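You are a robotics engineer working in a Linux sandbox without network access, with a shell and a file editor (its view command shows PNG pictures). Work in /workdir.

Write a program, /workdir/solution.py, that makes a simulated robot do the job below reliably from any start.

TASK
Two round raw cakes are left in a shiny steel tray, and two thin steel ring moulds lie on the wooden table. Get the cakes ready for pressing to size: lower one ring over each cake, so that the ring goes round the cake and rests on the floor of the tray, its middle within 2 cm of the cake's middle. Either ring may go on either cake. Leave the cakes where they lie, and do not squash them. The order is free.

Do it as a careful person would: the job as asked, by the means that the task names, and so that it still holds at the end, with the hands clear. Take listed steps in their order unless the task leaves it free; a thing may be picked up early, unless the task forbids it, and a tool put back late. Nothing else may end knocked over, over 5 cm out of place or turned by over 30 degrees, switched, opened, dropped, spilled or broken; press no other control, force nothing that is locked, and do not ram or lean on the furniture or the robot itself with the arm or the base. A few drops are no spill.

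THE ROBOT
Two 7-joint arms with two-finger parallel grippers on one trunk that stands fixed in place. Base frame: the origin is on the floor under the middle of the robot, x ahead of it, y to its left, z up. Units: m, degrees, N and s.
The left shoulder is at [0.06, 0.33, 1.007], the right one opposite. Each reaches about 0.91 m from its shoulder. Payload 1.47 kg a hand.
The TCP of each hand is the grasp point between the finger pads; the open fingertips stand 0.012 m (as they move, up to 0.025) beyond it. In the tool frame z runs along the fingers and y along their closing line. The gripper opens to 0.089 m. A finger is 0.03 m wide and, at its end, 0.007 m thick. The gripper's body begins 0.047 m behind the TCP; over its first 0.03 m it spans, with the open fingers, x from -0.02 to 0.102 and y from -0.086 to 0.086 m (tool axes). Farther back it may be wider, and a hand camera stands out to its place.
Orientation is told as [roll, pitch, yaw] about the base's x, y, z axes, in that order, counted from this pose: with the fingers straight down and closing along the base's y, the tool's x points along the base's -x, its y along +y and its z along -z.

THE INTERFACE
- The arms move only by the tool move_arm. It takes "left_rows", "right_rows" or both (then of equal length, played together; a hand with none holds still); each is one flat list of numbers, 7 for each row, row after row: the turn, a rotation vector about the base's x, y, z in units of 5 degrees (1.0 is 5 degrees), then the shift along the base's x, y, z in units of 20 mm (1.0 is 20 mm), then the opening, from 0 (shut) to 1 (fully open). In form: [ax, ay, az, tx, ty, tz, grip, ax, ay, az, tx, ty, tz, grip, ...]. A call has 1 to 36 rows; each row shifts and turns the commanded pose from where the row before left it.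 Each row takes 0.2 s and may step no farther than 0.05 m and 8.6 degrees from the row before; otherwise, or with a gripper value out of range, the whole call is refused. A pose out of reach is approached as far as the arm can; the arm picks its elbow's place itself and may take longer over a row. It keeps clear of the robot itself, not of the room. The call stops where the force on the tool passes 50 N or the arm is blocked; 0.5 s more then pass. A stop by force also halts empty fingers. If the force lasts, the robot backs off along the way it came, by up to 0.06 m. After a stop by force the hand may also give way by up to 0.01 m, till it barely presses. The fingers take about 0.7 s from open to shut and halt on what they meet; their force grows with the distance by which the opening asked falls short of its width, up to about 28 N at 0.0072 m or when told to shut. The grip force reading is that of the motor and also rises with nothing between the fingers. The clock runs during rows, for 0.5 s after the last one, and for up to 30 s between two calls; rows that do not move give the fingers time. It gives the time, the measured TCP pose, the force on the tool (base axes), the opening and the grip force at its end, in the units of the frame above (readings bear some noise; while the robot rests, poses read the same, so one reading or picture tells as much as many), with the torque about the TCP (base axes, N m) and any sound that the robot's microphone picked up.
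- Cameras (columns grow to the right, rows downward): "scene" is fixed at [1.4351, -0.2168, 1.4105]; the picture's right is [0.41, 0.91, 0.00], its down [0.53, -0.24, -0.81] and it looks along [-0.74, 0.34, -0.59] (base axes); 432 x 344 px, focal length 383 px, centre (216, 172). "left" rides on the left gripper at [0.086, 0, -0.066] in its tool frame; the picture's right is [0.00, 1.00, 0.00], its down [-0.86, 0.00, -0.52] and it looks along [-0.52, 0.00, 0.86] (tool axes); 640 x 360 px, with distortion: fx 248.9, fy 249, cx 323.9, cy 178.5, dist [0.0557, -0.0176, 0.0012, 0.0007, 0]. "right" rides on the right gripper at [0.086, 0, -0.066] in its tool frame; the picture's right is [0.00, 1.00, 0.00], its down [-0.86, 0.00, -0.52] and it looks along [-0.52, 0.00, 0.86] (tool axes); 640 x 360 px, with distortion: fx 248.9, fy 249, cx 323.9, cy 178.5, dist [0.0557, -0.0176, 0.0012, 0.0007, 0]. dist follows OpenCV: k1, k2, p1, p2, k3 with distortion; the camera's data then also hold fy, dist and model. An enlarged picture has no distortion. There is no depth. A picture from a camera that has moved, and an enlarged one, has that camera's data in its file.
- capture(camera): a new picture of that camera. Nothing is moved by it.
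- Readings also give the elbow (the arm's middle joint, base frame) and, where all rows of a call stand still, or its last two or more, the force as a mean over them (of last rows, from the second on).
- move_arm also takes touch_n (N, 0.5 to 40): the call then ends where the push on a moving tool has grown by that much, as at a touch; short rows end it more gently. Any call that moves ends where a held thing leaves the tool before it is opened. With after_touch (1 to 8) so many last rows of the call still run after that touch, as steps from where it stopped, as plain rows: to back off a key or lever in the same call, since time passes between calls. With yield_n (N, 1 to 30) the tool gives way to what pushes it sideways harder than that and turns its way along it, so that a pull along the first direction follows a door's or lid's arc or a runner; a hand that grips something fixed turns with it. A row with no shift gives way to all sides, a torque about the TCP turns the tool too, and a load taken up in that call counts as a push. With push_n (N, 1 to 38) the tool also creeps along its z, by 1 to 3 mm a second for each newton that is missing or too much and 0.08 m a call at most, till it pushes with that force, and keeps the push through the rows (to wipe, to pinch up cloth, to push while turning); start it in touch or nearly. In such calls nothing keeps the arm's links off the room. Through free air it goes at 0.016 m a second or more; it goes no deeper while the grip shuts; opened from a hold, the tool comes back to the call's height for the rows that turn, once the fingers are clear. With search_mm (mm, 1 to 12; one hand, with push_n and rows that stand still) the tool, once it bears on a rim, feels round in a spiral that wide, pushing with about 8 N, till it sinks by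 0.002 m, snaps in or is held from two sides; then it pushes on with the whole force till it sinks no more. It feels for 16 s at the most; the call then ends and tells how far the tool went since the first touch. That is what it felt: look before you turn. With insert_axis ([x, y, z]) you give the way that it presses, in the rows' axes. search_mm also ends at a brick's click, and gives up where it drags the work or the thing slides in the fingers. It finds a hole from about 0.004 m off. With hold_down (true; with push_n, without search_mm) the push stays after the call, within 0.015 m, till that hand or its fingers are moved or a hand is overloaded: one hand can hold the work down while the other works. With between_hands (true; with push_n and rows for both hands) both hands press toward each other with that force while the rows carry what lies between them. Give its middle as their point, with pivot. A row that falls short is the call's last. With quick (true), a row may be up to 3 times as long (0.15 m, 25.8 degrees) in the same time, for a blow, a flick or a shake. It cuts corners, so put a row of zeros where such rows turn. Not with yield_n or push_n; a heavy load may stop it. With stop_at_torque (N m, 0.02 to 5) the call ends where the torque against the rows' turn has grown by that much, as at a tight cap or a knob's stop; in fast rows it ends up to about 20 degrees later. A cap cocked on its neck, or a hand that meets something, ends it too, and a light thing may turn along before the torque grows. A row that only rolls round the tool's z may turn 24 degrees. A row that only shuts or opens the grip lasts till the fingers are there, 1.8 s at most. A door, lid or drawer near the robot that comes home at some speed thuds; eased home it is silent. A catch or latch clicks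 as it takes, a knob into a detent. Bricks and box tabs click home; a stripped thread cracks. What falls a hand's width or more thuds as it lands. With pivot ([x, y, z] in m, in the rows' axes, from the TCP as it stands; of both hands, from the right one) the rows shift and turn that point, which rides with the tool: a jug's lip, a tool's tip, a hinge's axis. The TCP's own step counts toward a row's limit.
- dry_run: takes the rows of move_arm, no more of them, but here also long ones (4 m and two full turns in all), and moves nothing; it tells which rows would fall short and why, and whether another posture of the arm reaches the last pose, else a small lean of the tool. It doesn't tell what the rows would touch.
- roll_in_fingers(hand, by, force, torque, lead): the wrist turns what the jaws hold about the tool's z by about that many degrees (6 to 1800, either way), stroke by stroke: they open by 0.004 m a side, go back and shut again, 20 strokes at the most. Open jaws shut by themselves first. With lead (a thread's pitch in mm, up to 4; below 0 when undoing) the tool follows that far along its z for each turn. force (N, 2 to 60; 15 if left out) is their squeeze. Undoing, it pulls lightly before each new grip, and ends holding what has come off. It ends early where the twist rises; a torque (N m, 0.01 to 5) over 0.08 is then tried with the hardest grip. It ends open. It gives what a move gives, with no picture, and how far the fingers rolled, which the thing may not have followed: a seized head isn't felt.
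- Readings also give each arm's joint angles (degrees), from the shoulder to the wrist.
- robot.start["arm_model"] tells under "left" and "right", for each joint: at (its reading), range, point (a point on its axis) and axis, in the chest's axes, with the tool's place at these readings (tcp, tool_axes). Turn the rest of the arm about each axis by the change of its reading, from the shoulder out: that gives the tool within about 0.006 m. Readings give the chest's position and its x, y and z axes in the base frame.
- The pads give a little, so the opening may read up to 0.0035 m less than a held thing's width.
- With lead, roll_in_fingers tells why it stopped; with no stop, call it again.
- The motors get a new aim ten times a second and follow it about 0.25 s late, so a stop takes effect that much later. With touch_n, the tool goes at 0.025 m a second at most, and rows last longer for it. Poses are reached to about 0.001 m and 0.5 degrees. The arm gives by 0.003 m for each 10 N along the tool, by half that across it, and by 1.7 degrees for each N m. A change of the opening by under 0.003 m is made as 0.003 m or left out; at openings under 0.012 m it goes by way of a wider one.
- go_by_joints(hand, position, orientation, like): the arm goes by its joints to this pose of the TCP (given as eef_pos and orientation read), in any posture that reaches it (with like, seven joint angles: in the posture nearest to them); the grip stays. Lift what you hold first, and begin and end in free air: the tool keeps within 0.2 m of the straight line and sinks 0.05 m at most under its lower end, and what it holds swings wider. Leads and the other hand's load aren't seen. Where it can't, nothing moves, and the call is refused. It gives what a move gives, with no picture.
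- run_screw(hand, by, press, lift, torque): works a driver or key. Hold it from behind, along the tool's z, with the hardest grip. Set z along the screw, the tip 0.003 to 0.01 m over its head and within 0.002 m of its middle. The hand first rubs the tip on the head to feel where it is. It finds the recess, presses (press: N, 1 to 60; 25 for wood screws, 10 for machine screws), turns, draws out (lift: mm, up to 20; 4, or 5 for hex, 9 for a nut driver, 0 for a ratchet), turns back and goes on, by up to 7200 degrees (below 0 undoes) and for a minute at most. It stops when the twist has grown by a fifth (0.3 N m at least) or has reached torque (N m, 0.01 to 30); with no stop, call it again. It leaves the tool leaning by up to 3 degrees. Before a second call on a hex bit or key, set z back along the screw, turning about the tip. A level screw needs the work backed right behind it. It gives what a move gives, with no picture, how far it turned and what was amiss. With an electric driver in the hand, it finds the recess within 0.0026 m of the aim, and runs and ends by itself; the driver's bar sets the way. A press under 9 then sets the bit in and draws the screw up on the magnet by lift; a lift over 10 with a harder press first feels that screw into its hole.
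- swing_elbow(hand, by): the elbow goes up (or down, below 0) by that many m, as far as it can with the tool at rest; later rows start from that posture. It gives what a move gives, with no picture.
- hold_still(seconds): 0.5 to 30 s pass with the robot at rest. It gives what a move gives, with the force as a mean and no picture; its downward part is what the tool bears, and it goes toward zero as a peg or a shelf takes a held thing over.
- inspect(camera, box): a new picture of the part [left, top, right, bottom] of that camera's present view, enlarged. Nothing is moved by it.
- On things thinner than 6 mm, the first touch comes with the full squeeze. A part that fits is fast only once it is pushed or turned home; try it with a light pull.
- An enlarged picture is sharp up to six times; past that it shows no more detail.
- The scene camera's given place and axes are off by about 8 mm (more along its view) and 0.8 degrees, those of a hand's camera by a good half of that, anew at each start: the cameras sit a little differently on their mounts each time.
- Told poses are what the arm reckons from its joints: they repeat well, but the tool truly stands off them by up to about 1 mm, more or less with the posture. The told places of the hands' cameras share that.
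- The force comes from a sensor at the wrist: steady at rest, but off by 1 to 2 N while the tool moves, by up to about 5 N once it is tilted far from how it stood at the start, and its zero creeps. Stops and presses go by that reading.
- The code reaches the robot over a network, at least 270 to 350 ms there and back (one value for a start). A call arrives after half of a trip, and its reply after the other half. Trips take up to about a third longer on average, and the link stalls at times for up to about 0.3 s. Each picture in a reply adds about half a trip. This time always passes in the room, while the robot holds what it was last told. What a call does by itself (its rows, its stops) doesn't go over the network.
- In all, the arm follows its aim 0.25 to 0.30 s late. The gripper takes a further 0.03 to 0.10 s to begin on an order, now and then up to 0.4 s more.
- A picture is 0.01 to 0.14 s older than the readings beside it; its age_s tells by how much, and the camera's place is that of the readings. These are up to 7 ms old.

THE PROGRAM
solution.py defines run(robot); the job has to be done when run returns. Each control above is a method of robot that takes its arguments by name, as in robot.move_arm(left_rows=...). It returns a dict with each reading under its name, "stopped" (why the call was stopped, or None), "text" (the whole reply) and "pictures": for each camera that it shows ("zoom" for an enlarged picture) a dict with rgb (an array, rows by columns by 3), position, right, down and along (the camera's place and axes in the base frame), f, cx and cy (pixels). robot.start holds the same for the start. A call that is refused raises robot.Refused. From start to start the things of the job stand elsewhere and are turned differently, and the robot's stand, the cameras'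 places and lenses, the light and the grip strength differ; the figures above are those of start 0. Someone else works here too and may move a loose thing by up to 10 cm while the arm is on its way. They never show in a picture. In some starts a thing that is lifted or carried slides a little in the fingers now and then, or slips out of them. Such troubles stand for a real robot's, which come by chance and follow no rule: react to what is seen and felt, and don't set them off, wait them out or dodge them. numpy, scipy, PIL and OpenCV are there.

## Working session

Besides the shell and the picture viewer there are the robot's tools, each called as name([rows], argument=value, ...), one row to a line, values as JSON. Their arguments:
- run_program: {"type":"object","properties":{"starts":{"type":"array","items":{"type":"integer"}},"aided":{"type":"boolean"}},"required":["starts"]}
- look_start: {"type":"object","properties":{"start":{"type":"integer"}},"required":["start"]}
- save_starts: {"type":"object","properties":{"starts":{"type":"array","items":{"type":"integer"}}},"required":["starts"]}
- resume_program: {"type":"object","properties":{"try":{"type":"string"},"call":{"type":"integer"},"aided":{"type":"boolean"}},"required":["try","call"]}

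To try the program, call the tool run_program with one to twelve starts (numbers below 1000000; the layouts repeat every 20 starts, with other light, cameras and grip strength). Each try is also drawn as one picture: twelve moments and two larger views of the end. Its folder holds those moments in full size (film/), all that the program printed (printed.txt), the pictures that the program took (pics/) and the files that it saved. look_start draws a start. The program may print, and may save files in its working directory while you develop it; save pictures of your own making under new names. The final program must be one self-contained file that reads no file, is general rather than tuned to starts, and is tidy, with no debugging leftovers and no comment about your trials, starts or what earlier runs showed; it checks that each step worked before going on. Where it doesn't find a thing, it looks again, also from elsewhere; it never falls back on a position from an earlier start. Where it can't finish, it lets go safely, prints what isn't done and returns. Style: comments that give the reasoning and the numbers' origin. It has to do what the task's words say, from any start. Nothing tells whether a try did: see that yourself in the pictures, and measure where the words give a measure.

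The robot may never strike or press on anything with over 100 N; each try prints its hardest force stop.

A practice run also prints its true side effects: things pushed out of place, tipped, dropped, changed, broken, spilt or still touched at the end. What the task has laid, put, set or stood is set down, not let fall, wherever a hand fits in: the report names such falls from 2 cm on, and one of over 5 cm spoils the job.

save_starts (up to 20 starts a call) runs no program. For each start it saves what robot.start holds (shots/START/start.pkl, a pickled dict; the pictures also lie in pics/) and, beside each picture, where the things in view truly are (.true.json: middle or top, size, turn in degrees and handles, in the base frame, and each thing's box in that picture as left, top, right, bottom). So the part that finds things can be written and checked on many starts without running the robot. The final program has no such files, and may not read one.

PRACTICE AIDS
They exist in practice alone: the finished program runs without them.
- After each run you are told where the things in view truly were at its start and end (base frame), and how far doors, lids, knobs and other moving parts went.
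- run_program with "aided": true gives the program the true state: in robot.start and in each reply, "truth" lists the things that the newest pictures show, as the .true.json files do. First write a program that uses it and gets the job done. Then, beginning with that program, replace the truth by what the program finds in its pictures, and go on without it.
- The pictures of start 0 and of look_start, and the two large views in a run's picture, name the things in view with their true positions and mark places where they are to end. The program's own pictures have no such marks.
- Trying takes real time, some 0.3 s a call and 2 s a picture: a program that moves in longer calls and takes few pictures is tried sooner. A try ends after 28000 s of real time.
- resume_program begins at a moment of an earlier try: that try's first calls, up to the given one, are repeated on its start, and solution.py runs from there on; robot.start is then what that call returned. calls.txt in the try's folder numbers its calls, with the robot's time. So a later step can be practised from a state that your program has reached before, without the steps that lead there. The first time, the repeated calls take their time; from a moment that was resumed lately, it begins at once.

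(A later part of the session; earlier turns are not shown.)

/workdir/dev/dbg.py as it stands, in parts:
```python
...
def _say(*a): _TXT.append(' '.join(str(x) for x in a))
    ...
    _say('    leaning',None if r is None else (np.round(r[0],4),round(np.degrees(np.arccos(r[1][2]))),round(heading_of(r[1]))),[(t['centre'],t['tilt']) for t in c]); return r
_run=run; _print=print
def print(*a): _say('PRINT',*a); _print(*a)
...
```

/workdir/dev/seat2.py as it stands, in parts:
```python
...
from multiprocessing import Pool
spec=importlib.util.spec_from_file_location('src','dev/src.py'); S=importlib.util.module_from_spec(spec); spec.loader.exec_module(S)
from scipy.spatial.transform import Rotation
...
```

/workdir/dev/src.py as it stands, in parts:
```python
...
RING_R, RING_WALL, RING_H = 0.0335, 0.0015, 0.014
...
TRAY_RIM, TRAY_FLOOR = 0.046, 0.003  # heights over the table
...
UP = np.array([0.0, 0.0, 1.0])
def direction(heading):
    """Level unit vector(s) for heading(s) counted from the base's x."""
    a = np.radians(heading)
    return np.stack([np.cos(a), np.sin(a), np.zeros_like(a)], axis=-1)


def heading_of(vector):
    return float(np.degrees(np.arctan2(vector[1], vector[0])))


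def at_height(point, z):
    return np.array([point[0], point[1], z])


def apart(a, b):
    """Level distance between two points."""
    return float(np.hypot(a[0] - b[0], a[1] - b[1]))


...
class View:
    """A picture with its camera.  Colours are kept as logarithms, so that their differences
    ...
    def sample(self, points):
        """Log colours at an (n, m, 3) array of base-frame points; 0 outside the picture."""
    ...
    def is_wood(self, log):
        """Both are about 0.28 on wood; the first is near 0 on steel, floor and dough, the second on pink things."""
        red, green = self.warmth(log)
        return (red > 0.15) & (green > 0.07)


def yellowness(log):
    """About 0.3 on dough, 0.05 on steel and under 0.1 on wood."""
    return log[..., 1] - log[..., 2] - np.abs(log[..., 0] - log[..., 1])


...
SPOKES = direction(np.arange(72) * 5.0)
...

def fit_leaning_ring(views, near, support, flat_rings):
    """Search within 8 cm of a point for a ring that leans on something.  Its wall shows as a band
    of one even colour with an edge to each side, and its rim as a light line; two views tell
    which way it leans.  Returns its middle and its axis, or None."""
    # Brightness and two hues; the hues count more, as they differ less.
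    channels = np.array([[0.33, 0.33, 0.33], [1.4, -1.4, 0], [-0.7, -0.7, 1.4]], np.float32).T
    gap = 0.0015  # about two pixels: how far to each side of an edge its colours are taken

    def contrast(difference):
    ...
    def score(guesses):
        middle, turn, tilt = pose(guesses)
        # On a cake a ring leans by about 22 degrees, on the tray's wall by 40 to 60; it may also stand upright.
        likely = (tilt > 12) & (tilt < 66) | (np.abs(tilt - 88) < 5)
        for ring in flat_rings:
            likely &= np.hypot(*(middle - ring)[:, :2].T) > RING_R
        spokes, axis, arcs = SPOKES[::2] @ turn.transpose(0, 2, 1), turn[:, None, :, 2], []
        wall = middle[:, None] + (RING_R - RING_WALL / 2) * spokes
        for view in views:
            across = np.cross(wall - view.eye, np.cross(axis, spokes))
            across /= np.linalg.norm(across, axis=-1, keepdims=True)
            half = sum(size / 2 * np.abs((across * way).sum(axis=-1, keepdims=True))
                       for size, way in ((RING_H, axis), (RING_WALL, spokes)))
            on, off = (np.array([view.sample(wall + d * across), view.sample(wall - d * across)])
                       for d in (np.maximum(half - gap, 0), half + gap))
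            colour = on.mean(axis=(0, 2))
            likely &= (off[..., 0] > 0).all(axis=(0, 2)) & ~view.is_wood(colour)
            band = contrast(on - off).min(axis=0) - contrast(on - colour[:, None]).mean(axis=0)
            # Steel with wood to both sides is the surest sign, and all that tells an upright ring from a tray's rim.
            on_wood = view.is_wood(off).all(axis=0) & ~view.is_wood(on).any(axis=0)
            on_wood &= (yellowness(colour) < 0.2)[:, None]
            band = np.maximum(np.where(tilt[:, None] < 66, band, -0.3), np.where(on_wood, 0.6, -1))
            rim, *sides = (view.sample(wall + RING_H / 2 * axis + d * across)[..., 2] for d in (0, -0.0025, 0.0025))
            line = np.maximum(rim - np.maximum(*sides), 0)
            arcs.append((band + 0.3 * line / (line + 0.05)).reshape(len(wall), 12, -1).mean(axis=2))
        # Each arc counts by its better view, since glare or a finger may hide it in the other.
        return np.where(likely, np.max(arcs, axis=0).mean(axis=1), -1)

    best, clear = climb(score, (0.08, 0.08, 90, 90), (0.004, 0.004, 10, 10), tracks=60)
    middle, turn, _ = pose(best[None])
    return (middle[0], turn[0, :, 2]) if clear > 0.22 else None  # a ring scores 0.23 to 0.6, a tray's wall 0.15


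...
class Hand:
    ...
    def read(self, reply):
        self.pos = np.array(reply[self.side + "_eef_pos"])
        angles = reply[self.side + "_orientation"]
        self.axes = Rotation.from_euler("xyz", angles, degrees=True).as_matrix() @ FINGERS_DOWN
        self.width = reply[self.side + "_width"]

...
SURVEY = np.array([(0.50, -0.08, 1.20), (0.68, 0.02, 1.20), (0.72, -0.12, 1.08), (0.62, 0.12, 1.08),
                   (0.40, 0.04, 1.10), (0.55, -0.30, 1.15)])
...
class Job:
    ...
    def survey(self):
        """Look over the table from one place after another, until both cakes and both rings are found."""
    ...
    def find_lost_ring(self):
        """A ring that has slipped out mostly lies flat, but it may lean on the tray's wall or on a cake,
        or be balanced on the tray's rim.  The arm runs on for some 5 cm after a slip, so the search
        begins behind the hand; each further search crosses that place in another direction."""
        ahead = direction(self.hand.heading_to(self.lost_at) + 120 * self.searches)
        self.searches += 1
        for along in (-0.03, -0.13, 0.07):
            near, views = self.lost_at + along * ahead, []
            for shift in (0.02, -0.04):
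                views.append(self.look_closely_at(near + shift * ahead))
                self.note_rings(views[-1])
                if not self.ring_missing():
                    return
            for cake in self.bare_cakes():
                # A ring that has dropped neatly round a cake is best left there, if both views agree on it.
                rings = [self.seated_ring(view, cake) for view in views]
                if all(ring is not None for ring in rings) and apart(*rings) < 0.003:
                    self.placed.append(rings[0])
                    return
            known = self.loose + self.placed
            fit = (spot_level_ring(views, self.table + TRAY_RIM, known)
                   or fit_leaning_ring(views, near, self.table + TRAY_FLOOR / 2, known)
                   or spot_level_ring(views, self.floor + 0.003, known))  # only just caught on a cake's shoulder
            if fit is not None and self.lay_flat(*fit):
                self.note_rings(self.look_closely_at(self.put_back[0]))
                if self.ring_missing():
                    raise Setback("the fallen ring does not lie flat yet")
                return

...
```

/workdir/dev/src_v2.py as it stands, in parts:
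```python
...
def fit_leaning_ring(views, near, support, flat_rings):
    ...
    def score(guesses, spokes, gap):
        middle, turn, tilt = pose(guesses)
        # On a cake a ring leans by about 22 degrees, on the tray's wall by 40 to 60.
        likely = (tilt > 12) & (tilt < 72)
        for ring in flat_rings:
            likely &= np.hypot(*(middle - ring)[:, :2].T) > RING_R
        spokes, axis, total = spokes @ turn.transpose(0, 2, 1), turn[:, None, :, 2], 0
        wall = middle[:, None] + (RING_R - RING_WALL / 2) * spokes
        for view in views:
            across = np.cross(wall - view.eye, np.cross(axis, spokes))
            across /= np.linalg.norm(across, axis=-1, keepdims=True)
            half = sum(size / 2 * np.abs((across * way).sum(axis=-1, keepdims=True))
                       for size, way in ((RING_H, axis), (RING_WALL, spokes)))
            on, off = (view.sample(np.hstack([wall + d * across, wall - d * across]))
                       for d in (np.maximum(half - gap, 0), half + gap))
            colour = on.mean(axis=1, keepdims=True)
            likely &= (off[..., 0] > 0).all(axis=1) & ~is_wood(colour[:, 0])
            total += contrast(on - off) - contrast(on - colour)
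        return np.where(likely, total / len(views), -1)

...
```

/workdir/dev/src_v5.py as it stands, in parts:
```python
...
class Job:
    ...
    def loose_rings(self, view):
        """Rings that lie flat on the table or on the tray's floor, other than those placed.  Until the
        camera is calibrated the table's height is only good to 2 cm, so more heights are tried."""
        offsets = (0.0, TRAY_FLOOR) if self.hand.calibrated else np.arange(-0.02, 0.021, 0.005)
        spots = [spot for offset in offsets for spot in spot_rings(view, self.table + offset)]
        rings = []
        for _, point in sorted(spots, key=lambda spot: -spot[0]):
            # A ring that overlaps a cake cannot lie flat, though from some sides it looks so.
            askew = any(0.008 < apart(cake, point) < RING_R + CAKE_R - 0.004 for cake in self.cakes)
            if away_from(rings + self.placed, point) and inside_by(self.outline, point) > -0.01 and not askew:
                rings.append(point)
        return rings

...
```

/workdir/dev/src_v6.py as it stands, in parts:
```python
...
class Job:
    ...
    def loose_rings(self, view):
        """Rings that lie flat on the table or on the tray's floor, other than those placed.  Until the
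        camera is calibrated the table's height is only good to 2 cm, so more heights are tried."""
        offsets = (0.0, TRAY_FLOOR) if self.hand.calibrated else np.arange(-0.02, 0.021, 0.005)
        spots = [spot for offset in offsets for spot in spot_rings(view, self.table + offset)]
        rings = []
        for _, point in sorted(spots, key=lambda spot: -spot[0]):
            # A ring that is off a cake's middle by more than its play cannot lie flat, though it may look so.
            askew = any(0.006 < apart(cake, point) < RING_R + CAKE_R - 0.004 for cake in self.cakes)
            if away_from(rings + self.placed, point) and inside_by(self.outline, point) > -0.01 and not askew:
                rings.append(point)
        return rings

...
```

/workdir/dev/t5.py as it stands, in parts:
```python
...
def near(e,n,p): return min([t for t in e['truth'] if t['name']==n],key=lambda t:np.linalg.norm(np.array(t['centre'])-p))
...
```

View /tmp/s22.png

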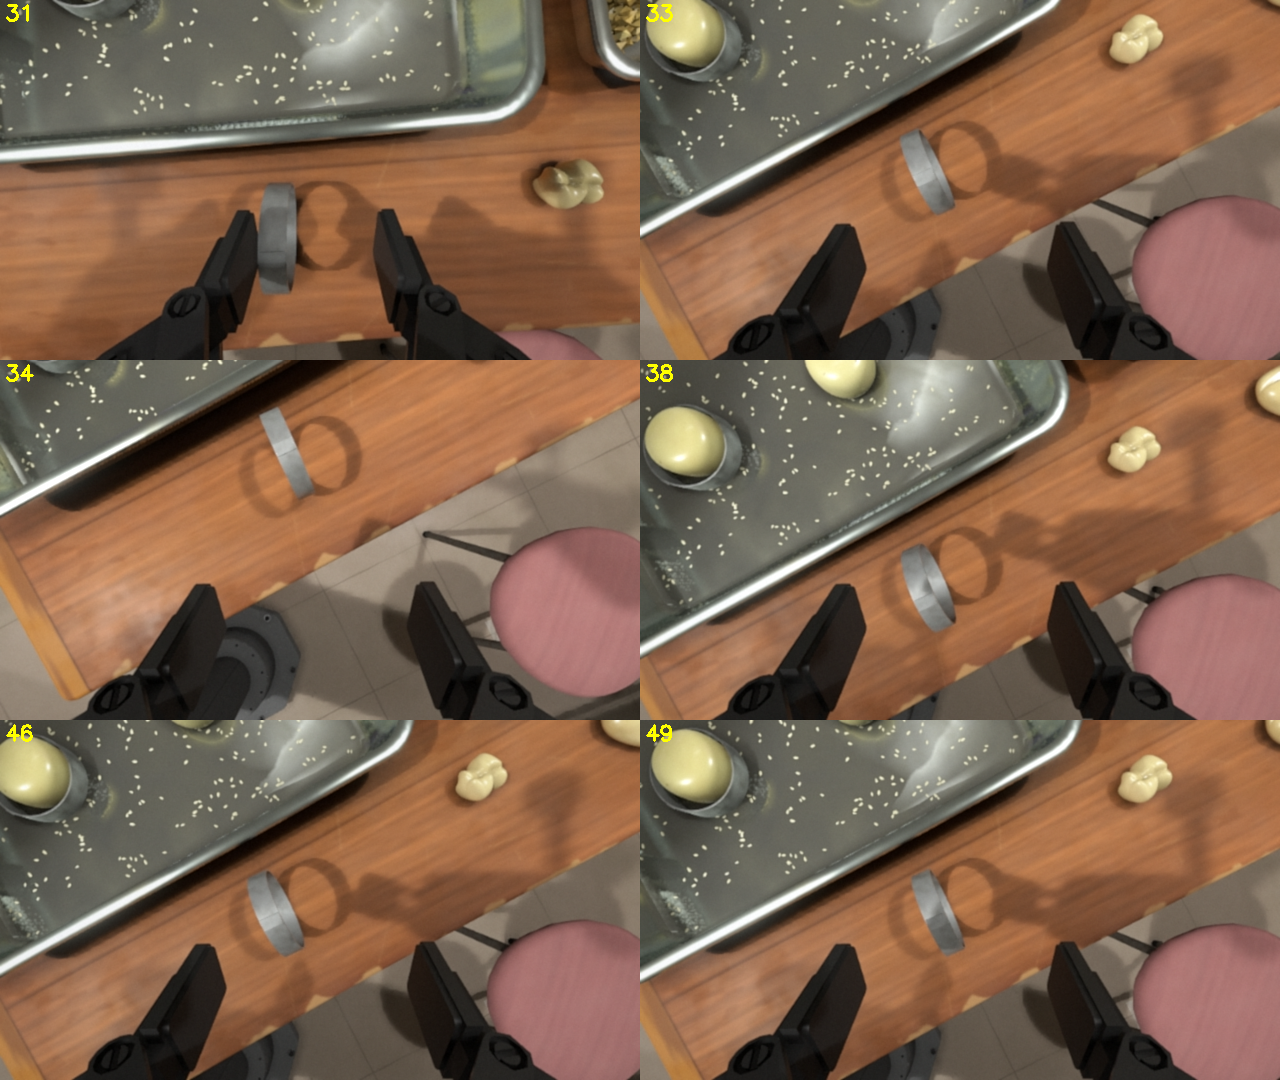

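```bash
cd /workdir && cp dev/src_v6.py dev/src.py && python - <<'E'
s=open('dev/src.py').read()
s=s.replace("askew = any(0.006 < apart","askew = any(0.008 < apart")
s=s.replace('''def fit_leaning_ring(views, near, support, flat_rings):''','''def meets_wall(eye, points, middle, axis, margin):
    """Whether the lines of sight through these points meet a ring's wall, made that much higher to each side."""
    start, way = eye - middle, points - eye
    start_along, way_along = (start * axis).sum(axis=-1), (way * axis).sum(axis=-1)
    # The two places where a line is one radius from the axis solve a quadratic equation.
    a = (way * way).sum(axis=-1) - way_along ** 2 + 1e-9
    b = (start * way).sum(axis=-1) - start_along * way_along
    c = (start * start).sum(axis=-1) - start_along ** 2 - RING_R ** 2
    root = np.sqrt(np.maximum(b * b - a * c, 0))
    heights = [np.abs(start_along + way_along * (sign * root - b) / a) for sign in (-1, 1)]
    return (root > 0) & (np.minimum(*heights) < RING_H / 2 + margin)


def fit_leaning_ring(views, near, support, flat_rings):''')
old=s[s.index("            on, off = (np.array([view.sample(wall + d * across)"):s.index("            colour = on.mean(axis=(0, 2))")]
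new='''            within, beside = (np.array([wall + d * across, wall - d * across])
                              for d in (np.maximum(half - gap, 0), half + gap))
            on, off = (np.array([view.sample(side) for side in points]) for points in (within, beside))
'''
s=s.replace(old,new)
s=s.replace('''            on_wood = view.is_wood(off).all(axis=0) & ~view.is_wood(on).any(axis=0)
''','''            # Seen nearly edge-on, the ring's other half takes the wood's place on one side.
            screened = meets_wall(view.eye, beside, middle[:, None], axis, gap / 2)
            wood = view.is_wood(off)
            on_wood = (wood | screened).all(axis=0) & wood.any(axis=0) & ~view.is_wood(on).any(axis=0)
''')
open('dev/src.py','w').write(s)
E
ls dev; cat > dev/lean3.py <<'E'
# replay of every logged search pair: old against new fit
import sys,glob,pickle,numpy as np,re,time
import importlib.util
from multiprocessing import Pool
def load(p):
    spec=importlib.util.spec_from_file_location('m',p); m=importlib.util.module_from_spec(spec); spec.loader.exec_module(m); return m
S=load(sys.argv[1])
from scipy.spatial.transform import Rotation
_c=S.climb; LAST=[0]
def climb(*a,**k):
    r=_c(*a,**k); LAST[0]=r; return r
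S.climb=climb
def jobs(pats):
    for d in sorted(sum((glob.glob(p) for p in pats),[])):
        try: txt=open(d+'/log.txt').read()
        except Exception: continue
        for m in re.finditer(r'pic (\d+) look<look_from_over\n    leaning',txt): yield d,int(m.group(1))
def one(j):
    d,i=j
    L=pickle.load(open(d+'/log.pkl','rb')); txt=open(d+'/log.txt').read()
    m=re.findall(r'grip_ring \(array\(\[([^\]]*)\]\), np.float64\(([\d.]+)\)',txt)
    if not m: return d+' no mount'
    mount=np.array([float(x) for x in m[0][0].split(',')])/1000; table=float(m[0][1])
    log=S.View(L[0]['pic'],np.zeros(3),np.zeros(3)).log; cast=np.median(log-log[...,1:2],axis=(0,1))
    def view(e):
        axes=Rotation.from_euler('xyz',e['ori'],degrees=True).as_matrix()@S.FINGERS_DOWN
        return S.View(e['pic'],axes@mount,cast)
    va,vb=view(L[i-1]),view(L[i]); near=va.eye+(vb.eye-va.eye)/3
    rings={tuple(t['centre']):t['tilt'] for e in (L[i-1],L[i]) for t in e['truth'] if t['name']=='ring mould'}
    flat=[np.array(c) for c,t in rings.items() if t<4 or t>176]; lean=[(np.array(c),t) for c,t in rings.items() if 4<=t<=176]
    t0=time.time(); f=S.fit_leaning_ring([va,vb],near,table+0.0015,flat); b,clear=LAST[0]
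    p=near[:2]+b[:2]
    tr=min(lean,key=lambda r:S.apart(r[0],p)) if lean else None
    return '%s %d clear %.2f tilt %.0f head %s | %s %.0fs'%(d[5:],i,clear,np.hypot(*b[2:]),None if f is None else round(S.heading_of(f[1])),'none' if tr is None else 'true tilt %d from near %.0f err %.0f'%(tr[1],1000*np.abs(tr[0]-near)[:2].max(),1000*S.apart(tr[0],p)),time.time()-t0)
if __name__=='__main__':
    with Pool(2) as p:
        for o in p.imap(one,list(jobs(sys.argv[2:]))): print(o,flush=True)
E
grep -c "leaning" runs/*/log.txt | grep -v ":0" | tr '\n' ' '; echo; grep -h "leaning" runs/*/log.txt | grep -E "\], (8[0-9]|9[0-9])\)" | wc -l;  grep -l -E "leaning.*\], (8[0-9]|9[0-9])\)" runs/*/log.txt
OMP_NUM_THREADS=1 timeout 560 python dev/lean3.py dev/src.py runs/046_start22
```

```text
a.png
b.png
c.png
cakef.pkl
cams.py
cast.py
castcheck.py
d.png
dbg.py
drift.py
exp1.py
exp2.py
exp3.py
exp4.py
exp5.py
exp6.py
flat10.py
held.py
ik.py
ld.py
lean.pkl
lean2.pkl
leancheck.py
mount.py
moved.py
o.png
ov.py
ov_left0.png
ov_left1.png
ov_right0.png
ov_right1.png
ov_scene.png
p1.py
p2.py
pics.py
probe_free.py
seat.py
seat2.py
sheet.py
src.py
src_v1.py
src_v2.py
src_v3.py
src_v4.py
src_v5.py
src_v6.py
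summ.py
t1.py
t10.py
t11.py
t12.py
t13.py
t14.py
t15.py
t16.py
t17.py
t18.py
t19.py
t2.py
t20.py
t21.py
t22.py
t3.py
t4.py
t5.py
t6.py
t7.py
t8.py
t9.py
tags.py
runs/008_start20/log.txt:23 runs/008_start21/log.txt:22 runs/008_start22/log.txt:1 runs/008_start23/log.txt:1 runs/008_start25/log.txt:2 runs/008_start27/log.txt:1 runs/009_start20/log.txt:1 runs/009_start21/log.txt:2 runs/009_start23/log.txt:2 runs/016_start20/log.txt:16 runs/016_start36/log.txt:10 runs/016_start37/log.txt:2 runs/016_start39/log.txt:3 runs/017_start20/log.txt:1 runs/017_start36/log.txt:2 runs/019_start53/log.txt:1 runs/020_start42/log.txt:55 runs/037_start20/log.txt:1 runs/037_start36/log.txt:2 runs/037_start37/log.txt:2 runs/041_start20/log.txt:1 runs/041_start37/log.txt:10 runs/041_start39/log.txt:3 runs/044_start20/log.txt:13 runs/044_start36/log.txt:3 runs/044_start37/log.txt:2 runs/045_start20/log.txt:2 runs/045_start21/log.txt:1 runs/045_start22/log.txt:2 runs/045_start37/log.txt:9 runs/046_start22/log.txt:10 
20
runs/016_start36/log.txt
runs/037_start36/log.txt
runs/046_start22/log.txt
046_start22 34 clear 0.56 tilt 90 head 131 | true tilt 90 from near 33 err 2 32s
046_start22 36 clear 0.25 tilt 88 head 42 | true tilt 90 from near 111 err 142 32s
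046_start22 38 clear 0.47 tilt 85 head 45 | true tilt 90 from near 80 err 83 31s
046_start22 47 clear 0.47 tilt 90 head -48 | true tilt 90 from near 44 err 1 31s
046_start22 50 clear 0.57 tilt 92 head -48 | true tilt 90 from near 20 err 2 31s
046_start22 52 clear 0.34 tilt 65 head -133 | true tilt 90 from near 104 err 118 31s
046_start22 54 clear 0.50 tilt 90 head -47 | true tilt 90 from near 91 err 3 30s
046_start22 63 clear 0.57 tilt 92 head -46 | true tilt 90 from near 32 err 3 31s
046_start22 65 clear 0.29 tilt 66 head 50 | true tilt 90 from near 112 err 141 30s
046_start22 67 clear 0.46 tilt 85 head 46 | true tilt 90 from near 80 err 130 31s
```

```bash
cd /workdir && cp dev/src_v6.py dev/src.py && python - <<'E'
s=open('dev/src.py').read()
s=s.replace("askew = any(0.006 < apart","askew = any(0.008 < apart")
s=s.replace('''def fit_leaning_ring(views, near, support, flat_rings):''','''def fit_upright_ring(views, near, table):
    """Search within 8 cm of a point for a ring that stands on its edge on the table: steel in
    that shape with wood all round it, in every view.  Returns its middle and its axis, or None."""
    gap = 0.0025  # how far outside the ring the wood is looked for: past the blur and the search's step

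    def pose(guesses):
        """A guess is a shift in x and y and the heading of the ring's axis."""
        return at_height(near, table + RING_R) + guesses * [1, 1, 0], direction(guesses[:, 2])

    def score(guesses):
        middle, axis = (part[:, None] for part in pose(guesses))
        spokes = SPOKES[::2, :1] * np.cross(UP, axis) + SPOKES[::2, 1:2] * UP
        faces = np.array([axis, -axis])
        rims = middle + (RING_R + gap) * spokes + (RING_H / 2 + gap) * faces
        shares = []
        for view in views:
            wall = view.sample(middle + (RING_R - RING_WALL) * spokes)
            shares.append((~view.is_wood(wall) & (yellowness(wall) < 0.2)).mean(axis=1))
            # A rim is on the outline where just one of the two surfaces that meet in it faces the camera.
            outline = ((view.eye - rims) * spokes).sum(axis=-1) * ((view.eye - rims) * faces).sum(axis=-1) < 0
            wood = view.is_wood(np.array([view.sample(rim) for rim in rims]))
            shares.append((wood & outline).sum(axis=(0, 2)) / outline.sum(axis=(0, 2)))
        return np.prod(shares, axis=0)

    best, clear = climb(score, (0.08, 0.08, 90), (0.003, 0.003, 6))
    return tuple(part[0] for part in pose(best[None])) if clear > 0.6 else None


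def fit_leaning_ring(views, near, support, flat_rings):''')
open('dev/src.py','w').write(s)
t=open('dev/lean3.py').read()
t=t.replace("f=S.fit_leaning_ring([va,vb],near,table+0.0015,flat)","f=S.fit_upright_ring([va,vb],near,table)").replace("np.hypot(*b[2:])","b[2]")
t=t.replace("        for m in re.finditer(r'pic (\\d+) look<look_from_over\\n    leaning',txt): yield d,int(m.group(1))","        for m in list(re.finditer(r'pic (\\d+) look<look_from_over\\n    leaning',txt))[:10]: yield d,int(m.group(1))")
open('dev/up3.py','w').write(t)
E
OMP_NUM_THREADS=1 timeout 570 python dev/up3.py dev/src.py 'runs/0[1-4]*' > /tmp/up.txt; wc -l /tmp/up.txt; grep -E "true tilt (8|9)[0-9] " /tmp/up.txt; echo; grep -v -E "true tilt (8|9)[0-9] " /tmp/up.txt | sort -k4 -n -r | head -12
```

```text
97 /tmp/up.txt
016_start36 32 clear 0.94 tilt 46 head 46 | true tilt 90 from near 47 err 2 2s
016_start36 34 clear 0.87 tilt 48 head 48 | true tilt 90 from near 35 err 1 2s
016_start36 36 clear 0.05 tilt -50 head None | true tilt 90 from near 130 err 187 2s
016_start36 44 clear 0.13 tilt 50 head None | true tilt 90 from near 100 err 97 2s
016_start36 46 clear 0.03 tilt 10 head None | true tilt 90 from near 191 err 143 2s
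016_start36 48 clear 0.79 tilt 44 head 44 | true tilt 90 from near 83 err 2 2s
016_start36 56 clear 0.15 tilt -8 head None | true tilt 90 from near 83 err 88 2s
016_start36 58 clear 0.29 tilt -44 head None | true tilt 90 from near 184 err 244 2s
016_start36 60 clear 0.83 tilt 42 head 42 | true tilt 90 from near 78 err 2 2s
037_start36 40 clear 0.70 tilt 40 head 40 | true tilt 90 from near 61 err 1 2s
046_start22 34 clear 1.00 tilt -51 head -51 | true tilt 90 from near 33 err 3 2s
046_start22 36 clear 0.13 tilt -64 head None | true tilt 90 from near 111 err 32 2s
046_start22 38 clear 0.92 tilt -55 head -55 | true tilt 90 from near 80 err 2 2s
046_start22 47 clear 0.86 tilt -46 head -46 | true tilt 90 from near 44 err 2 2s
046_start22 50 clear 1.00 tilt -50 head -50 | true tilt 90 from near 20 err 3 2s
046_start22 52 clear 0.23 tilt -64 head None | true tilt 90 from near 104 err 32 2s
046_start22 54 clear 0.59 tilt -46 head None | true tilt 90 from near 91 err 8 2s
046_start22 63 clear 1.00 tilt -50 head -50 | true tilt 90 from near 32 err 3 2s
046_start22 65 clear 0.15 tilt -57 head None | true tilt 90 from near 112 err 32 2s
046_start22 67 clear 0.92 tilt -53 head -53 | true tilt 90 from near 80 err 1 2s

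016_start20 43 clear 0.34 tilt 50 head None | none 2s
045_start37 75 clear 0.32 tilt 45 head None | none 2s
045_start37 71 clear 0.32 tilt 46 head None | none 2s
045_start37 49 clear 0.32 tilt 44 head None | true tilt 18 from near 177 err 284 2s
045_start37 45 clear 0.32 tilt 44 head None | true tilt 18 from near 230 err 298 2s
041_start37 79 clear 0.32 tilt 44 head None | none 2s
041_start37 112 clear 0.32 tilt 44 head None | none 2s
041_start37 108 clear 0.32 tilt 46 head None | none 2s
041_start37 75 clear 0.31 tilt 46 head None | none 2s
020_start42 66 clear 0.30 tilt 45 head None | true tilt 17 from near 111 err 202 2s
045_start37 47 clear 0.29 tilt 46 head None | true tilt 18 from near 294 err 361 2s
041_start37 77 clear 0.29 tilt 49 head None | none 2s
```

```bash
cd /workdir && python - <<'E'
s=open('dev/src.py').read()
s=s.replace('''    return tuple(part[0] for part in pose(best[None])) if clear > 0.6 else None
''','''    middle, axis = pose(best[None])
    return (middle[0], axis[0]) if clear > 0.5 else None  # a ring scores 0.7 to 1, a tray's rim 0.3
''')
s=s.replace('''        # On a cake a ring leans by about 22 degrees, on the tray's wall by 40 to 60; it may also stand upright.
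        likely = (tilt > 12) & (tilt < 66) | (np.abs(tilt - 88) < 5)
''','''        # On a cake a ring leans by about 22 degrees, on the tray's wall by 40 to 60.
        likely = (tilt > 12) & (tilt < 66)
''')
old=s[s.index("            # Steel with wood to both sides is the surest sign"):s.index("            rim, *sides = (view.sample(wall + RING_H / 2 * axis")]
s=s.replace(old,'')
s=s.replace("climb(score, (0.08, 0.08, 90, 90), (0.004","climb(score, (0.08, 0.08, 60, 60), (0.004")
s=s.replace('''                   or fit_leaning_ring(views, near, self.table + TRAY_FLOOR / 2, known)
''','''                   or fit_upright_ring(views, near, self.table)
                   or fit_leaning_ring(views, near, self.table + TRAY_FLOOR / 2, known)
''')
s=s.replace('''        """A ring that has slipped out mostly lies flat, but it may lean on the tray's wall or on a cake,
        or be balanced on the tray's rim.  The arm runs on for some 5 cm after a slip, so the search
        begins behind the hand; each further search crosses that place in another direction."""''','''        """A ring that has slipped out mostly lies flat, but it may stand on its edge, lean on the tray's wall
        or on a cake, or be balanced on the tray's rim.  The arm runs on for some 5 cm after a slip, so the
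        search begins behind the hand; each further search crosses that place in another direction."""''')
open('dev/src.py','w').write(s)
t=open('dev/lean3.py').read()
t=t.replace("        for m in re.finditer(r'pic (\\d+) look<look_from_over\\n    leaning',txt): yield d,int(m.group(1))","        for m in list(re.finditer(r'pic (\\d+) look<look_from_over\\n    leaning',txt))[:6]: yield d,int(m.group(1))")
open('dev/lean3.py','w').write(t)
E
awk 'length>120' dev/src.py; sed -n '/^def fit_leaning_ring/,/^def fit_cake/p' dev/src.py
(OMP_NUM_THREADS=1 python dev/lean3.py dev/src.py 'runs/0*' > /tmp/lean_new.txt 2>&1 &) ; sleep 560; wc -l /tmp/lean_new.txt
```

```text
def fit_leaning_ring(views, near, support, flat_rings):
    """Search within 8 cm of a point for a ring that leans on something.  Its wall shows as a band
    of one even colour with an edge to each side, and its rim as a light line; two views tell
    which way it leans.  Returns its middle and its axis, or None."""
    # Brightness and two hues; the hues count more, as they differ less.
    channels = np.array([[0.33, 0.33, 0.33], [1.4, -1.4, 0], [-0.7, -0.7, 1.4]], np.float32).T
    gap = 0.0015  # about two pixels: how far to each side of an edge its colours are taken

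    def contrast(difference):
        size = np.linalg.norm(difference @ channels, axis=-1)
        return size / (size + 0.15)  # levels off, so that no few strong edges decide

    def pose(guesses):
        """A guess is a shift in x and y and a level rotation vector; the ring's low edge is on the support."""
        turn = Rotation.from_rotvec(guesses[:, 2:] @ np.eye(2, 3), degrees=True).as_matrix()
        tilt = np.radians(np.hypot(guesses[:, 2], guesses[:, 3]))
        z = support + RING_R * np.sin(tilt) + RING_H / 2 * np.cos(tilt)
        return np.column_stack([near[:2] + guesses[:, :2], z]), turn, np.degrees(tilt)

    def score(guesses):
        middle, turn, tilt = pose(guesses)
        # On a cake a ring leans by about 22 degrees, on the tray's wall by 40 to 60.
        likely = (tilt > 12) & (tilt < 66)
        for ring in flat_rings:
            likely &= np.hypot(*(middle - ring)[:, :2].T) > RING_R
        spokes, axis, arcs = SPOKES[::2] @ turn.transpose(0, 2, 1), turn[:, None, :, 2], []
        wall = middle[:, None] + (RING_R - RING_WALL / 2) * spokes
        for view in views:
            across = np.cross(wall - view.eye, np.cross(axis, spokes))
            across /= np.linalg.norm(across, axis=-1, keepdims=True)
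            half = sum(size / 2 * np.abs((across * way).sum(axis=-1, keepdims=True))
                       for size, way in ((RING_H, axis), (RING_WALL, spokes)))
            on, off = (np.array([view.sample(wall + d * across), view.sample(wall - d * across)])
                       for d in (np.maximum(half - gap, 0), half + gap))
            colour = on.mean(axis=(0, 2))
            likely &= (off[..., 0] > 0).all(axis=(0, 2)) & ~view.is_wood(colour)
            band = contrast(on - off).min(axis=0) - contrast(on - colour[:, None]).mean(axis=0)
            rim, *sides = (view.sample(wall + RING_H / 2 * axis + d * across)[..., 2] for d in (0, -0.0025, 0.0025))
            line = np.maximum(rim - np.maximum(*sides), 0)
            arcs.append((band + 0.3 * line / (line + 0.05)).reshape(len(wall), 12, -1).mean(axis=2))
        # Each arc counts by its better view, since glare or a finger may hide it in the other.
        return np.where(likely, np.max(arcs, axis=0).mean(axis=1), -1)

    best, clear = climb(score, (0.08, 0.08, 60, 60), (0.004, 0.004, 10, 10), tracks=60)
    middle, turn, _ = pose(best[None])
    return (middle[0], turn[0, :, 2]) if clear > 0.22 else None  # a ring scores 0.23 to 0.6, a tray's wall 0.15


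def fit_cake(view, guess):
92 /tmp/lean_new.txt
```

```bash
cd /workdir && sleep 20; pgrep -f lean3.py | wc -l; wc -l /tmp/lean_new.txt; echo "true leaning within range:"; awk '$10=="true" && $12<80 && $12>10 && $15<75' /tmp/lean_new.txt | cut -c1-100 | head -60; echo "accepted though wrong:"; awk '$8!="None" && ($10=="none" || $17>12)' /tmp/lean_new.txt
```

```text
0
92 /tmp/lean_new.txt
true leaning within range:
008_start20 15 clear 0.26 tilt 17 head 69 | true tilt 17 from near 19 err 1 10s
008_start20 29 clear 0.29 tilt 27 head -133 | true tilt 25 from near 21 err 0 10s
008_start20 31 clear 0.28 tilt 27 head -135 | true tilt 25 from near 20 err 0 10s
008_start20 33 clear 0.29 tilt 25 head -135 | true tilt 25 from near 21 err 0 10s
008_start20 35 clear 0.29 tilt 25 head -131 | true tilt 25 from near 21 err 0 10s
008_start20 37 clear 0.29 tilt 27 head -139 | true tilt 25 from near 22 err 1 10s
008_start21 25 clear 0.32 tilt 22 head -128 | true tilt 22 from near 18 err 2 10s
008_start21 29 clear 0.33 tilt 22 head -124 | true tilt 22 from near 18 err 2 10s
008_start21 41 clear 0.28 tilt 23 head -113 | true tilt 22 from near 14 err 1 11s
008_start21 53 clear 0.25 tilt 24 head -115 | true tilt 22 from near 43 err 2 10s
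008_start22 19 clear 0.28 tilt 42 head 46 | true tilt 43 from near 29 err 2 10s
008_start23 15 clear 0.35 tilt 44 head 47 | true tilt 46 from near 34 err 2 10s
008_start25 15 clear 0.32 tilt 57 head -135 | true tilt 55 from near 38 err 1 11s
008_start25 42 clear 0.34 tilt 28 head -161 | true tilt 25 from near 21 err 2 10s
008_start27 15 clear 0.29 tilt 20 head 30 | true tilt 20 from near 31 err 0 11s
009_start20 15 clear 0.26 tilt 20 head 79 | true tilt 21 from near 19 err 1 10s
009_start21 15 clear 0.36 tilt 21 head -143 | true tilt 20 from near 11 err 1 10s
009_start21 32 clear 0.36 tilt 22 head -144 | true tilt 22 from near 5 err 2 10s
009_start23 19 clear 0.33 tilt 44 head 47 | true tilt 45 from near 32 err 1 11s
009_start23 38 clear 0.23 tilt 19 head -20 | true tilt 18 from near 25 err 1 11s
016_start20 15 clear 0.24 tilt 26 head -151 | true tilt 23 from near 20 err 1 11s
016_start36 15 clear 0.39 tilt 21 head -159 | true tilt 21 from near 22 err 0 11s
016_start37 15 clear 0.36 tilt 24 head -162 | true tilt 23 from near 19 err 3 11s
016_start37 33 clear 0.40 tilt 44 head 45 | true tilt 47 from near 29 err 2 11s
016_start39 30 clear 0.13 tilt 60 head None | true tilt 61 from near 33 err 1 11s
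016_start39 34 clear 0.28 tilt 62 head 45 | true tilt 61 from near 52 err 1 11s
017_start20 19 clear 0.29 tilt 26 head -157 | true tilt 23 from near 20 err 1 11s
017_start36 15 clear 0.39 tilt 22 head -153 | true tilt 21 from near 21 err 0 11s
017_start36 32 clear 0.20 tilt 64 head None | true tilt 63 from near 40 err 1 11s
019_start53 29 clear 0.37 tilt 53 head -135 | true tilt 54 from near 19 err 1 11s
020_start42 36 clear 0.19 tilt 61 head None | true tilt 17 from near 29 err 108 11s
020_start42 42 clear 0.11 tilt 59 head None | true tilt 17 from near 34 err 115 11s
020_start42 46 clear 0.01 tilt 64 head None | true tilt 17 from near 65 err 122 11s
020_start42 52 clear 0.02 tilt 58 head None | true tilt 17 from near 22 err 116 11s
037_start20 38 clear 0.33 tilt 17 head -163 | true tilt 18 from near 20 err 2 11s
037_start36 20 clear 0.41 tilt 22 head -156 | true tilt 21 from near 21 err 1 11s
037_start37 20 clear 0.40 tilt 24 head -162 | true tilt 23 from near 20 err 2 10s
037_start37 46 clear 0.33 tilt 54 head 44 | true tilt 55 from near 41 err 2 10s
041_start20 20 clear 0.25 tilt 25 head -156 | true tilt 23 from near 21 err 0 10s
041_start37 20 clear 0.38 tilt 25 head -156 | true tilt 23 from near 19 err 2 10s
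041_start37 51 clear 0.40 tilt 50 head 46 | true tilt 53 from near 30 err 2 10s
044_start36 20 clear 0.39 tilt 23 head -151 | true tilt 22 from near 19 err 1 10s
044_start36 23 clear 0.34 tilt 21 head -147 | true tilt 22 from near 31 err 0 10s
044_start36 46 clear 0.38 tilt 23 head -139 | true tilt 25 from near 20 err 1 10s
044_start37 20 clear 0.35 tilt 26 head -155 | true tilt 25 from near 19 err 3 10s
044_start37 39 clear 0.33 tilt 22 head -167 | true tilt 22 from near 20 err 2 10s
045_start20 20 clear 0.29 tilt 22 head -156 | true tilt 20 from near 20 err 0 10s
045_start20 39 clear 0.27 tilt 23 head -147 | true tilt 18 from near 21 err 1 10s
045_start37 20 clear 0.39 tilt 24 head -168 | true tilt 23 from near 18 err 2 10s
accepted though wrong:
046_start22 47 clear 0.24 tilt 66 head 50 | true tilt 90 from near 44 err 106 10s
```

```bash
cd /workdir && OMP_NUM_THREADS=1 timeout 570 python dev/lean3.py dev/src_v6.py runs/016_start39 runs/017_start36 runs/009_start23 runs/019_start53; grep -h leaning runs/016_start39/log.txt runs/017_start36/log.txt | cut -c1-200; awk '$8=="None"' /tmp/lean_new.txt | sort -k4 -n -r | head -12
```

```text
009_start23 19 clear 0.33 tilt 44 head 47 | true tilt 45 from near 32 err 1 24s
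009_start23 38 clear 0.23 tilt 19 head -20 | true tilt 18 from near 25 err 1 23s
016_start39 30 clear 0.13 tilt 60 head None | true tilt 61 from near 33 err 1 24s
016_start39 32 clear 0.02 tilt 66 head None | true tilt 61 from near 117 err 233 24s
016_start39 34 clear 0.28 tilt 62 head 45 | true tilt 61 from near 52 err 1 24s
017_start36 15 clear 0.39 tilt 22 head -153 | true tilt 21 from near 21 err 0 24s
017_start36 32 clear 0.36 tilt 64 head -137 | true tilt 63 from near 40 err 0 24s
019_start53 29 clear 0.53 tilt 54 head -136 | true tilt 54 from near 19 err 0 25s
    leaning None [([0.637, 0.054, 0.77], 0), ([0.545, -0.02, 0.796], 61)]
    leaning None [([0.637, 0.054, 0.77], 0), ([0.545, -0.02, 0.796], 61)]
    leaning (array([ 0.5441, -0.0198,  0.7942]), 61, 46) [([0.637, 0.054, 0.77], 0), ([0.545, -0.02, 0.796], 61)]
    leaning (array([ 0.7572, -0.0197,  0.7808]), 22, -156) [([0.457, -0.048, 0.767], 0), ([0.757, -0.02, 0.782], 21)]
    leaning (array([0.5391, 0.0014, 0.795 ]), 64, -135) [([0.539, 0.002, 0.793], 63), ([0.771, -0.01, 0.77], 0)]
020_start42 38 clear 0.21 tilt 65 head None | true tilt 17 from near 111 err 143 11s
016_start36 44 clear 0.21 tilt 65 head None | true tilt 90 from near 100 err 48 11s
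045_start37 63 clear 0.20 tilt 65 head None | none 10s
017_start36 32 clear 0.20 tilt 64 head None | true tilt 63 from near 40 err 1 11s
020_start42 36 clear 0.19 tilt 61 head None | true tilt 17 from near 29 err 108 11s
046_start22 50 clear 0.18 tilt 65 head None | true tilt 90 from near 20 err 80 10s
045_start21 37 clear 0.18 tilt 62 head None | none 10s
016_start20 41 clear 0.17 tilt 64 head None | none 11s
045_start22 67 clear 0.16 tilt 60 head None | none 10s
016_start20 39 clear 0.16 tilt 65 head None | none 11s
016_start20 37 clear 0.16 tilt 66 head None | none 11s
044_start20 65 clear 0.14 tilt 64 head None | none 10s
```

```bash
cd /workdir && python - <<'E'
s=open('dev/src.py').read()
s=s.replace('''            rim, *sides = (view.sample(wall + RING_H / 2 * axis''','''            # Steel with wood to both sides is the surest sign.
            on_wood = view.is_wood(off).all(axis=0) & ~view.is_wood(on).any(axis=0)
            band = np.maximum(band, np.where(on_wood & (yellowness(colour) < 0.2)[:, None], 0.6, -1))
            rim, *sides = (view.sample(wall + RING_H / 2 * axis''')
open('dev/src.py','w').write(s)
d=open('dev/dbg.py').read()
d=d.replace("_run=run;","""_fur=fit_upright_ring
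def fit_upright_ring(*a):
    r=_fur(*a); c=[t for t in _T['truth'] if t['name']=='ring mould']
    _say('    upright',None if r is None else (np.round(r[0],4),round(heading_of(r[1]))),[(t['centre'],t['tilt']) for t in c]); return r
_run=run;""")
open('dev/dbg.py','w').write(d)
E
OMP_NUM_THREADS=1 python dev/lean3.py dev/src.py runs/017_start36; grep -n "" runs/046_start22/calls.txt | sed -n 78,92p | cut -c1-200; grep -n "^t 17[0-3]" runs/046_start22/log.txt | cut -c1-120; cat dev/exp4.py | head -30
```

```text
017_start36 15 clear 0.39 tilt 22 head -153 | true tilt 21 from near 21 err 0 12s
017_start36 32 clear 0.36 tilt 64 head -137 | true tilt 63 from near 40 err 0 12s
78:78 148.9 s move_arm
79:79 149.3 s capture
80:80 151.5 s move_arm
81:81 151.8 s capture
82:82 155.7 s move_arm
83:83 156.0 s capture
84:84 160.8 s move_arm
85:85 161.1 s capture
86:86 162.6 s move_arm
87:87 164.6 s move_arm
88:88 166.1 s move_arm
89:89 167.4 s move_arm
90:90 167.8 s capture
91:91 170.8 s move_arm
92:92 172.0 s move_arm
116:t 170.8 send<feel_toward [0.6323, -0.1536, 0.842] [0.0, 31.0, -138.6] F [-1.3, 1.2, -1.3] w 0.0587 q [-49  50  66 11
118:t 172.0 send<set_opening [0.6324, -0.1535, 0.8421] [0.0, 31.1, -138.6] F [-1.3, 1.1, -1.2] w 0.0889 q [-49  50  66 1
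119:t 173.1 send<rise_to [0.6321, -0.1539, 0.8595] [0.0, 31.0, -138.7] F [-1.3, 1.2, -1.3] w 0.0889 q [-51  49  68 117 -

# ---- EXPERIMENT: first push a ring under the tray's rim, then run the program proper
_X={'n':0}
_set_ring=Job.set_ring
def _tucking(job,cake,in_tool,height,lean):
    _X['n']+=1
    if _X['n']>1: return _set_ring(job,cake,in_tool,height,lean)
    hand=job.hand; rng=np.random.default_rng(int(hand.robot.start['pictures']['scene']['rgb'].astype(int).sum()))
    n=direction(46.0); t=direction(-44.0); c=min(job.cakes,key=lambda c:c[0])
    dist=rng.choice([0.014,0.018,0.024]); side=rng.uniform(-0.04,0.2)
    for _ in range(50):
        goal=c-n*(0.3-0.1597+dist)+t*side
        if away_from(job.loose,goal,0.07) and away_from(job.loose,goal-0.035*n,0.085): break
        side=rng.uniform(-0.08,0.2)
    axes=leaning(46.0,31.0); z=job.table+fingertip_drop(2*RING_R,axes)+0.002
    hand.go(at_height(goal-0.035*n,job.table+TRAVEL),axes); hand.go(at_height(goal-0.035*n,z),axes,step=0.01)
    hand.feel_toward(at_height(goal,z),0.003); hand.set_opening(FULL_OPENING)
    hand.go(at_height(goal-0.035*n,z+0.02),axes,step=0.01)
    fresh=rng.random()<0.5
    if fresh: hand.calibrated=False; hand.mount=np.zeros(3)
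    raise Setback('TEST TUCK %.3f %.3f %s'%(dist,side,fresh))
Job.set_ring=_tucking
```

```bash
cd /workdir && cat > dev/exp7.py <<'E'

# ---- EXPERIMENT: resume 046_start22 with the state that the program had after the slip
_adv=Job.advance; _X={'n':0}
def _advance(job):
    _X['n']+=1
    if _X['n']==1:
        h=job.hand; h.mount=np.array([0.6,3.5,-7.8])/1000; h.calibrated=True; job.table=0.7595
        job.placed=[np.array([0.668,0.09,0.777])]
        global SURVEY
        keep=SURVEY; SURVEY=SURVEY[:2]; job.survey(); SURVEY=keep; job.dead_ends=0
        job.free_spots=[(np.array([0.6386,-0.1578,0.774]),45.0),(np.array([0.5238,-0.1028,0.774]),26.0),(np.array([0.6324,-0.1536,0.774]),41.4)]
        job.lost_at=np.array([0.6323,-0.1536,0.842])
    return _adv(job)
Job.advance=_advance
E
cat dev/src.py dev/dbg.py dev/exp7.py > solution.py
```

```text
(no output)
```

resume_program(try="046_start22", call=93, aided=true)

```text
start 22: the program ran to its end; ended at 330 s after 75 calls; force stops 0; side effects: ring tipped; ring mould was let fall 3 cm into its place; picture: runs/047_start22/film.png
truly, at the start (base frame, m): ring mould middle [0.525, -0.102, 0.767], turned 162.0 degrees; tray bottom top [0.841, 0.147, 0.763], turned -44.0 degrees; ring mould middle [0.64, -0.157, 0.767], turned -60.0 degrees; raw cake middle [0.671, 0.088, 0.777]; raw cake middle [0.771, -0.011, 0.775]
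truly, at the end (base frame, m): ring mould middle [0.668, 0.09, 0.77], turned 167.0 degrees; tray bottom top [0.841, 0.147, 0.763], turned -44.0 degrees; ring mould middle [0.771, -0.009, 0.77], turned -123.0 degrees; raw cake middle [0.671, 0.088, 0.777]; raw cake middle [0.771, -0.011, 0.775]; steel tray middle [0.841, 0.147, 0.783], turned -44.0 degrees; dough lump middle [0.772, -0.265, 0.771]
Setback: something is in the fingers' way.
Setback: something is in the fingers' way.
Both rings lie round their cakes, 1 and 4 mm off the middle.
```

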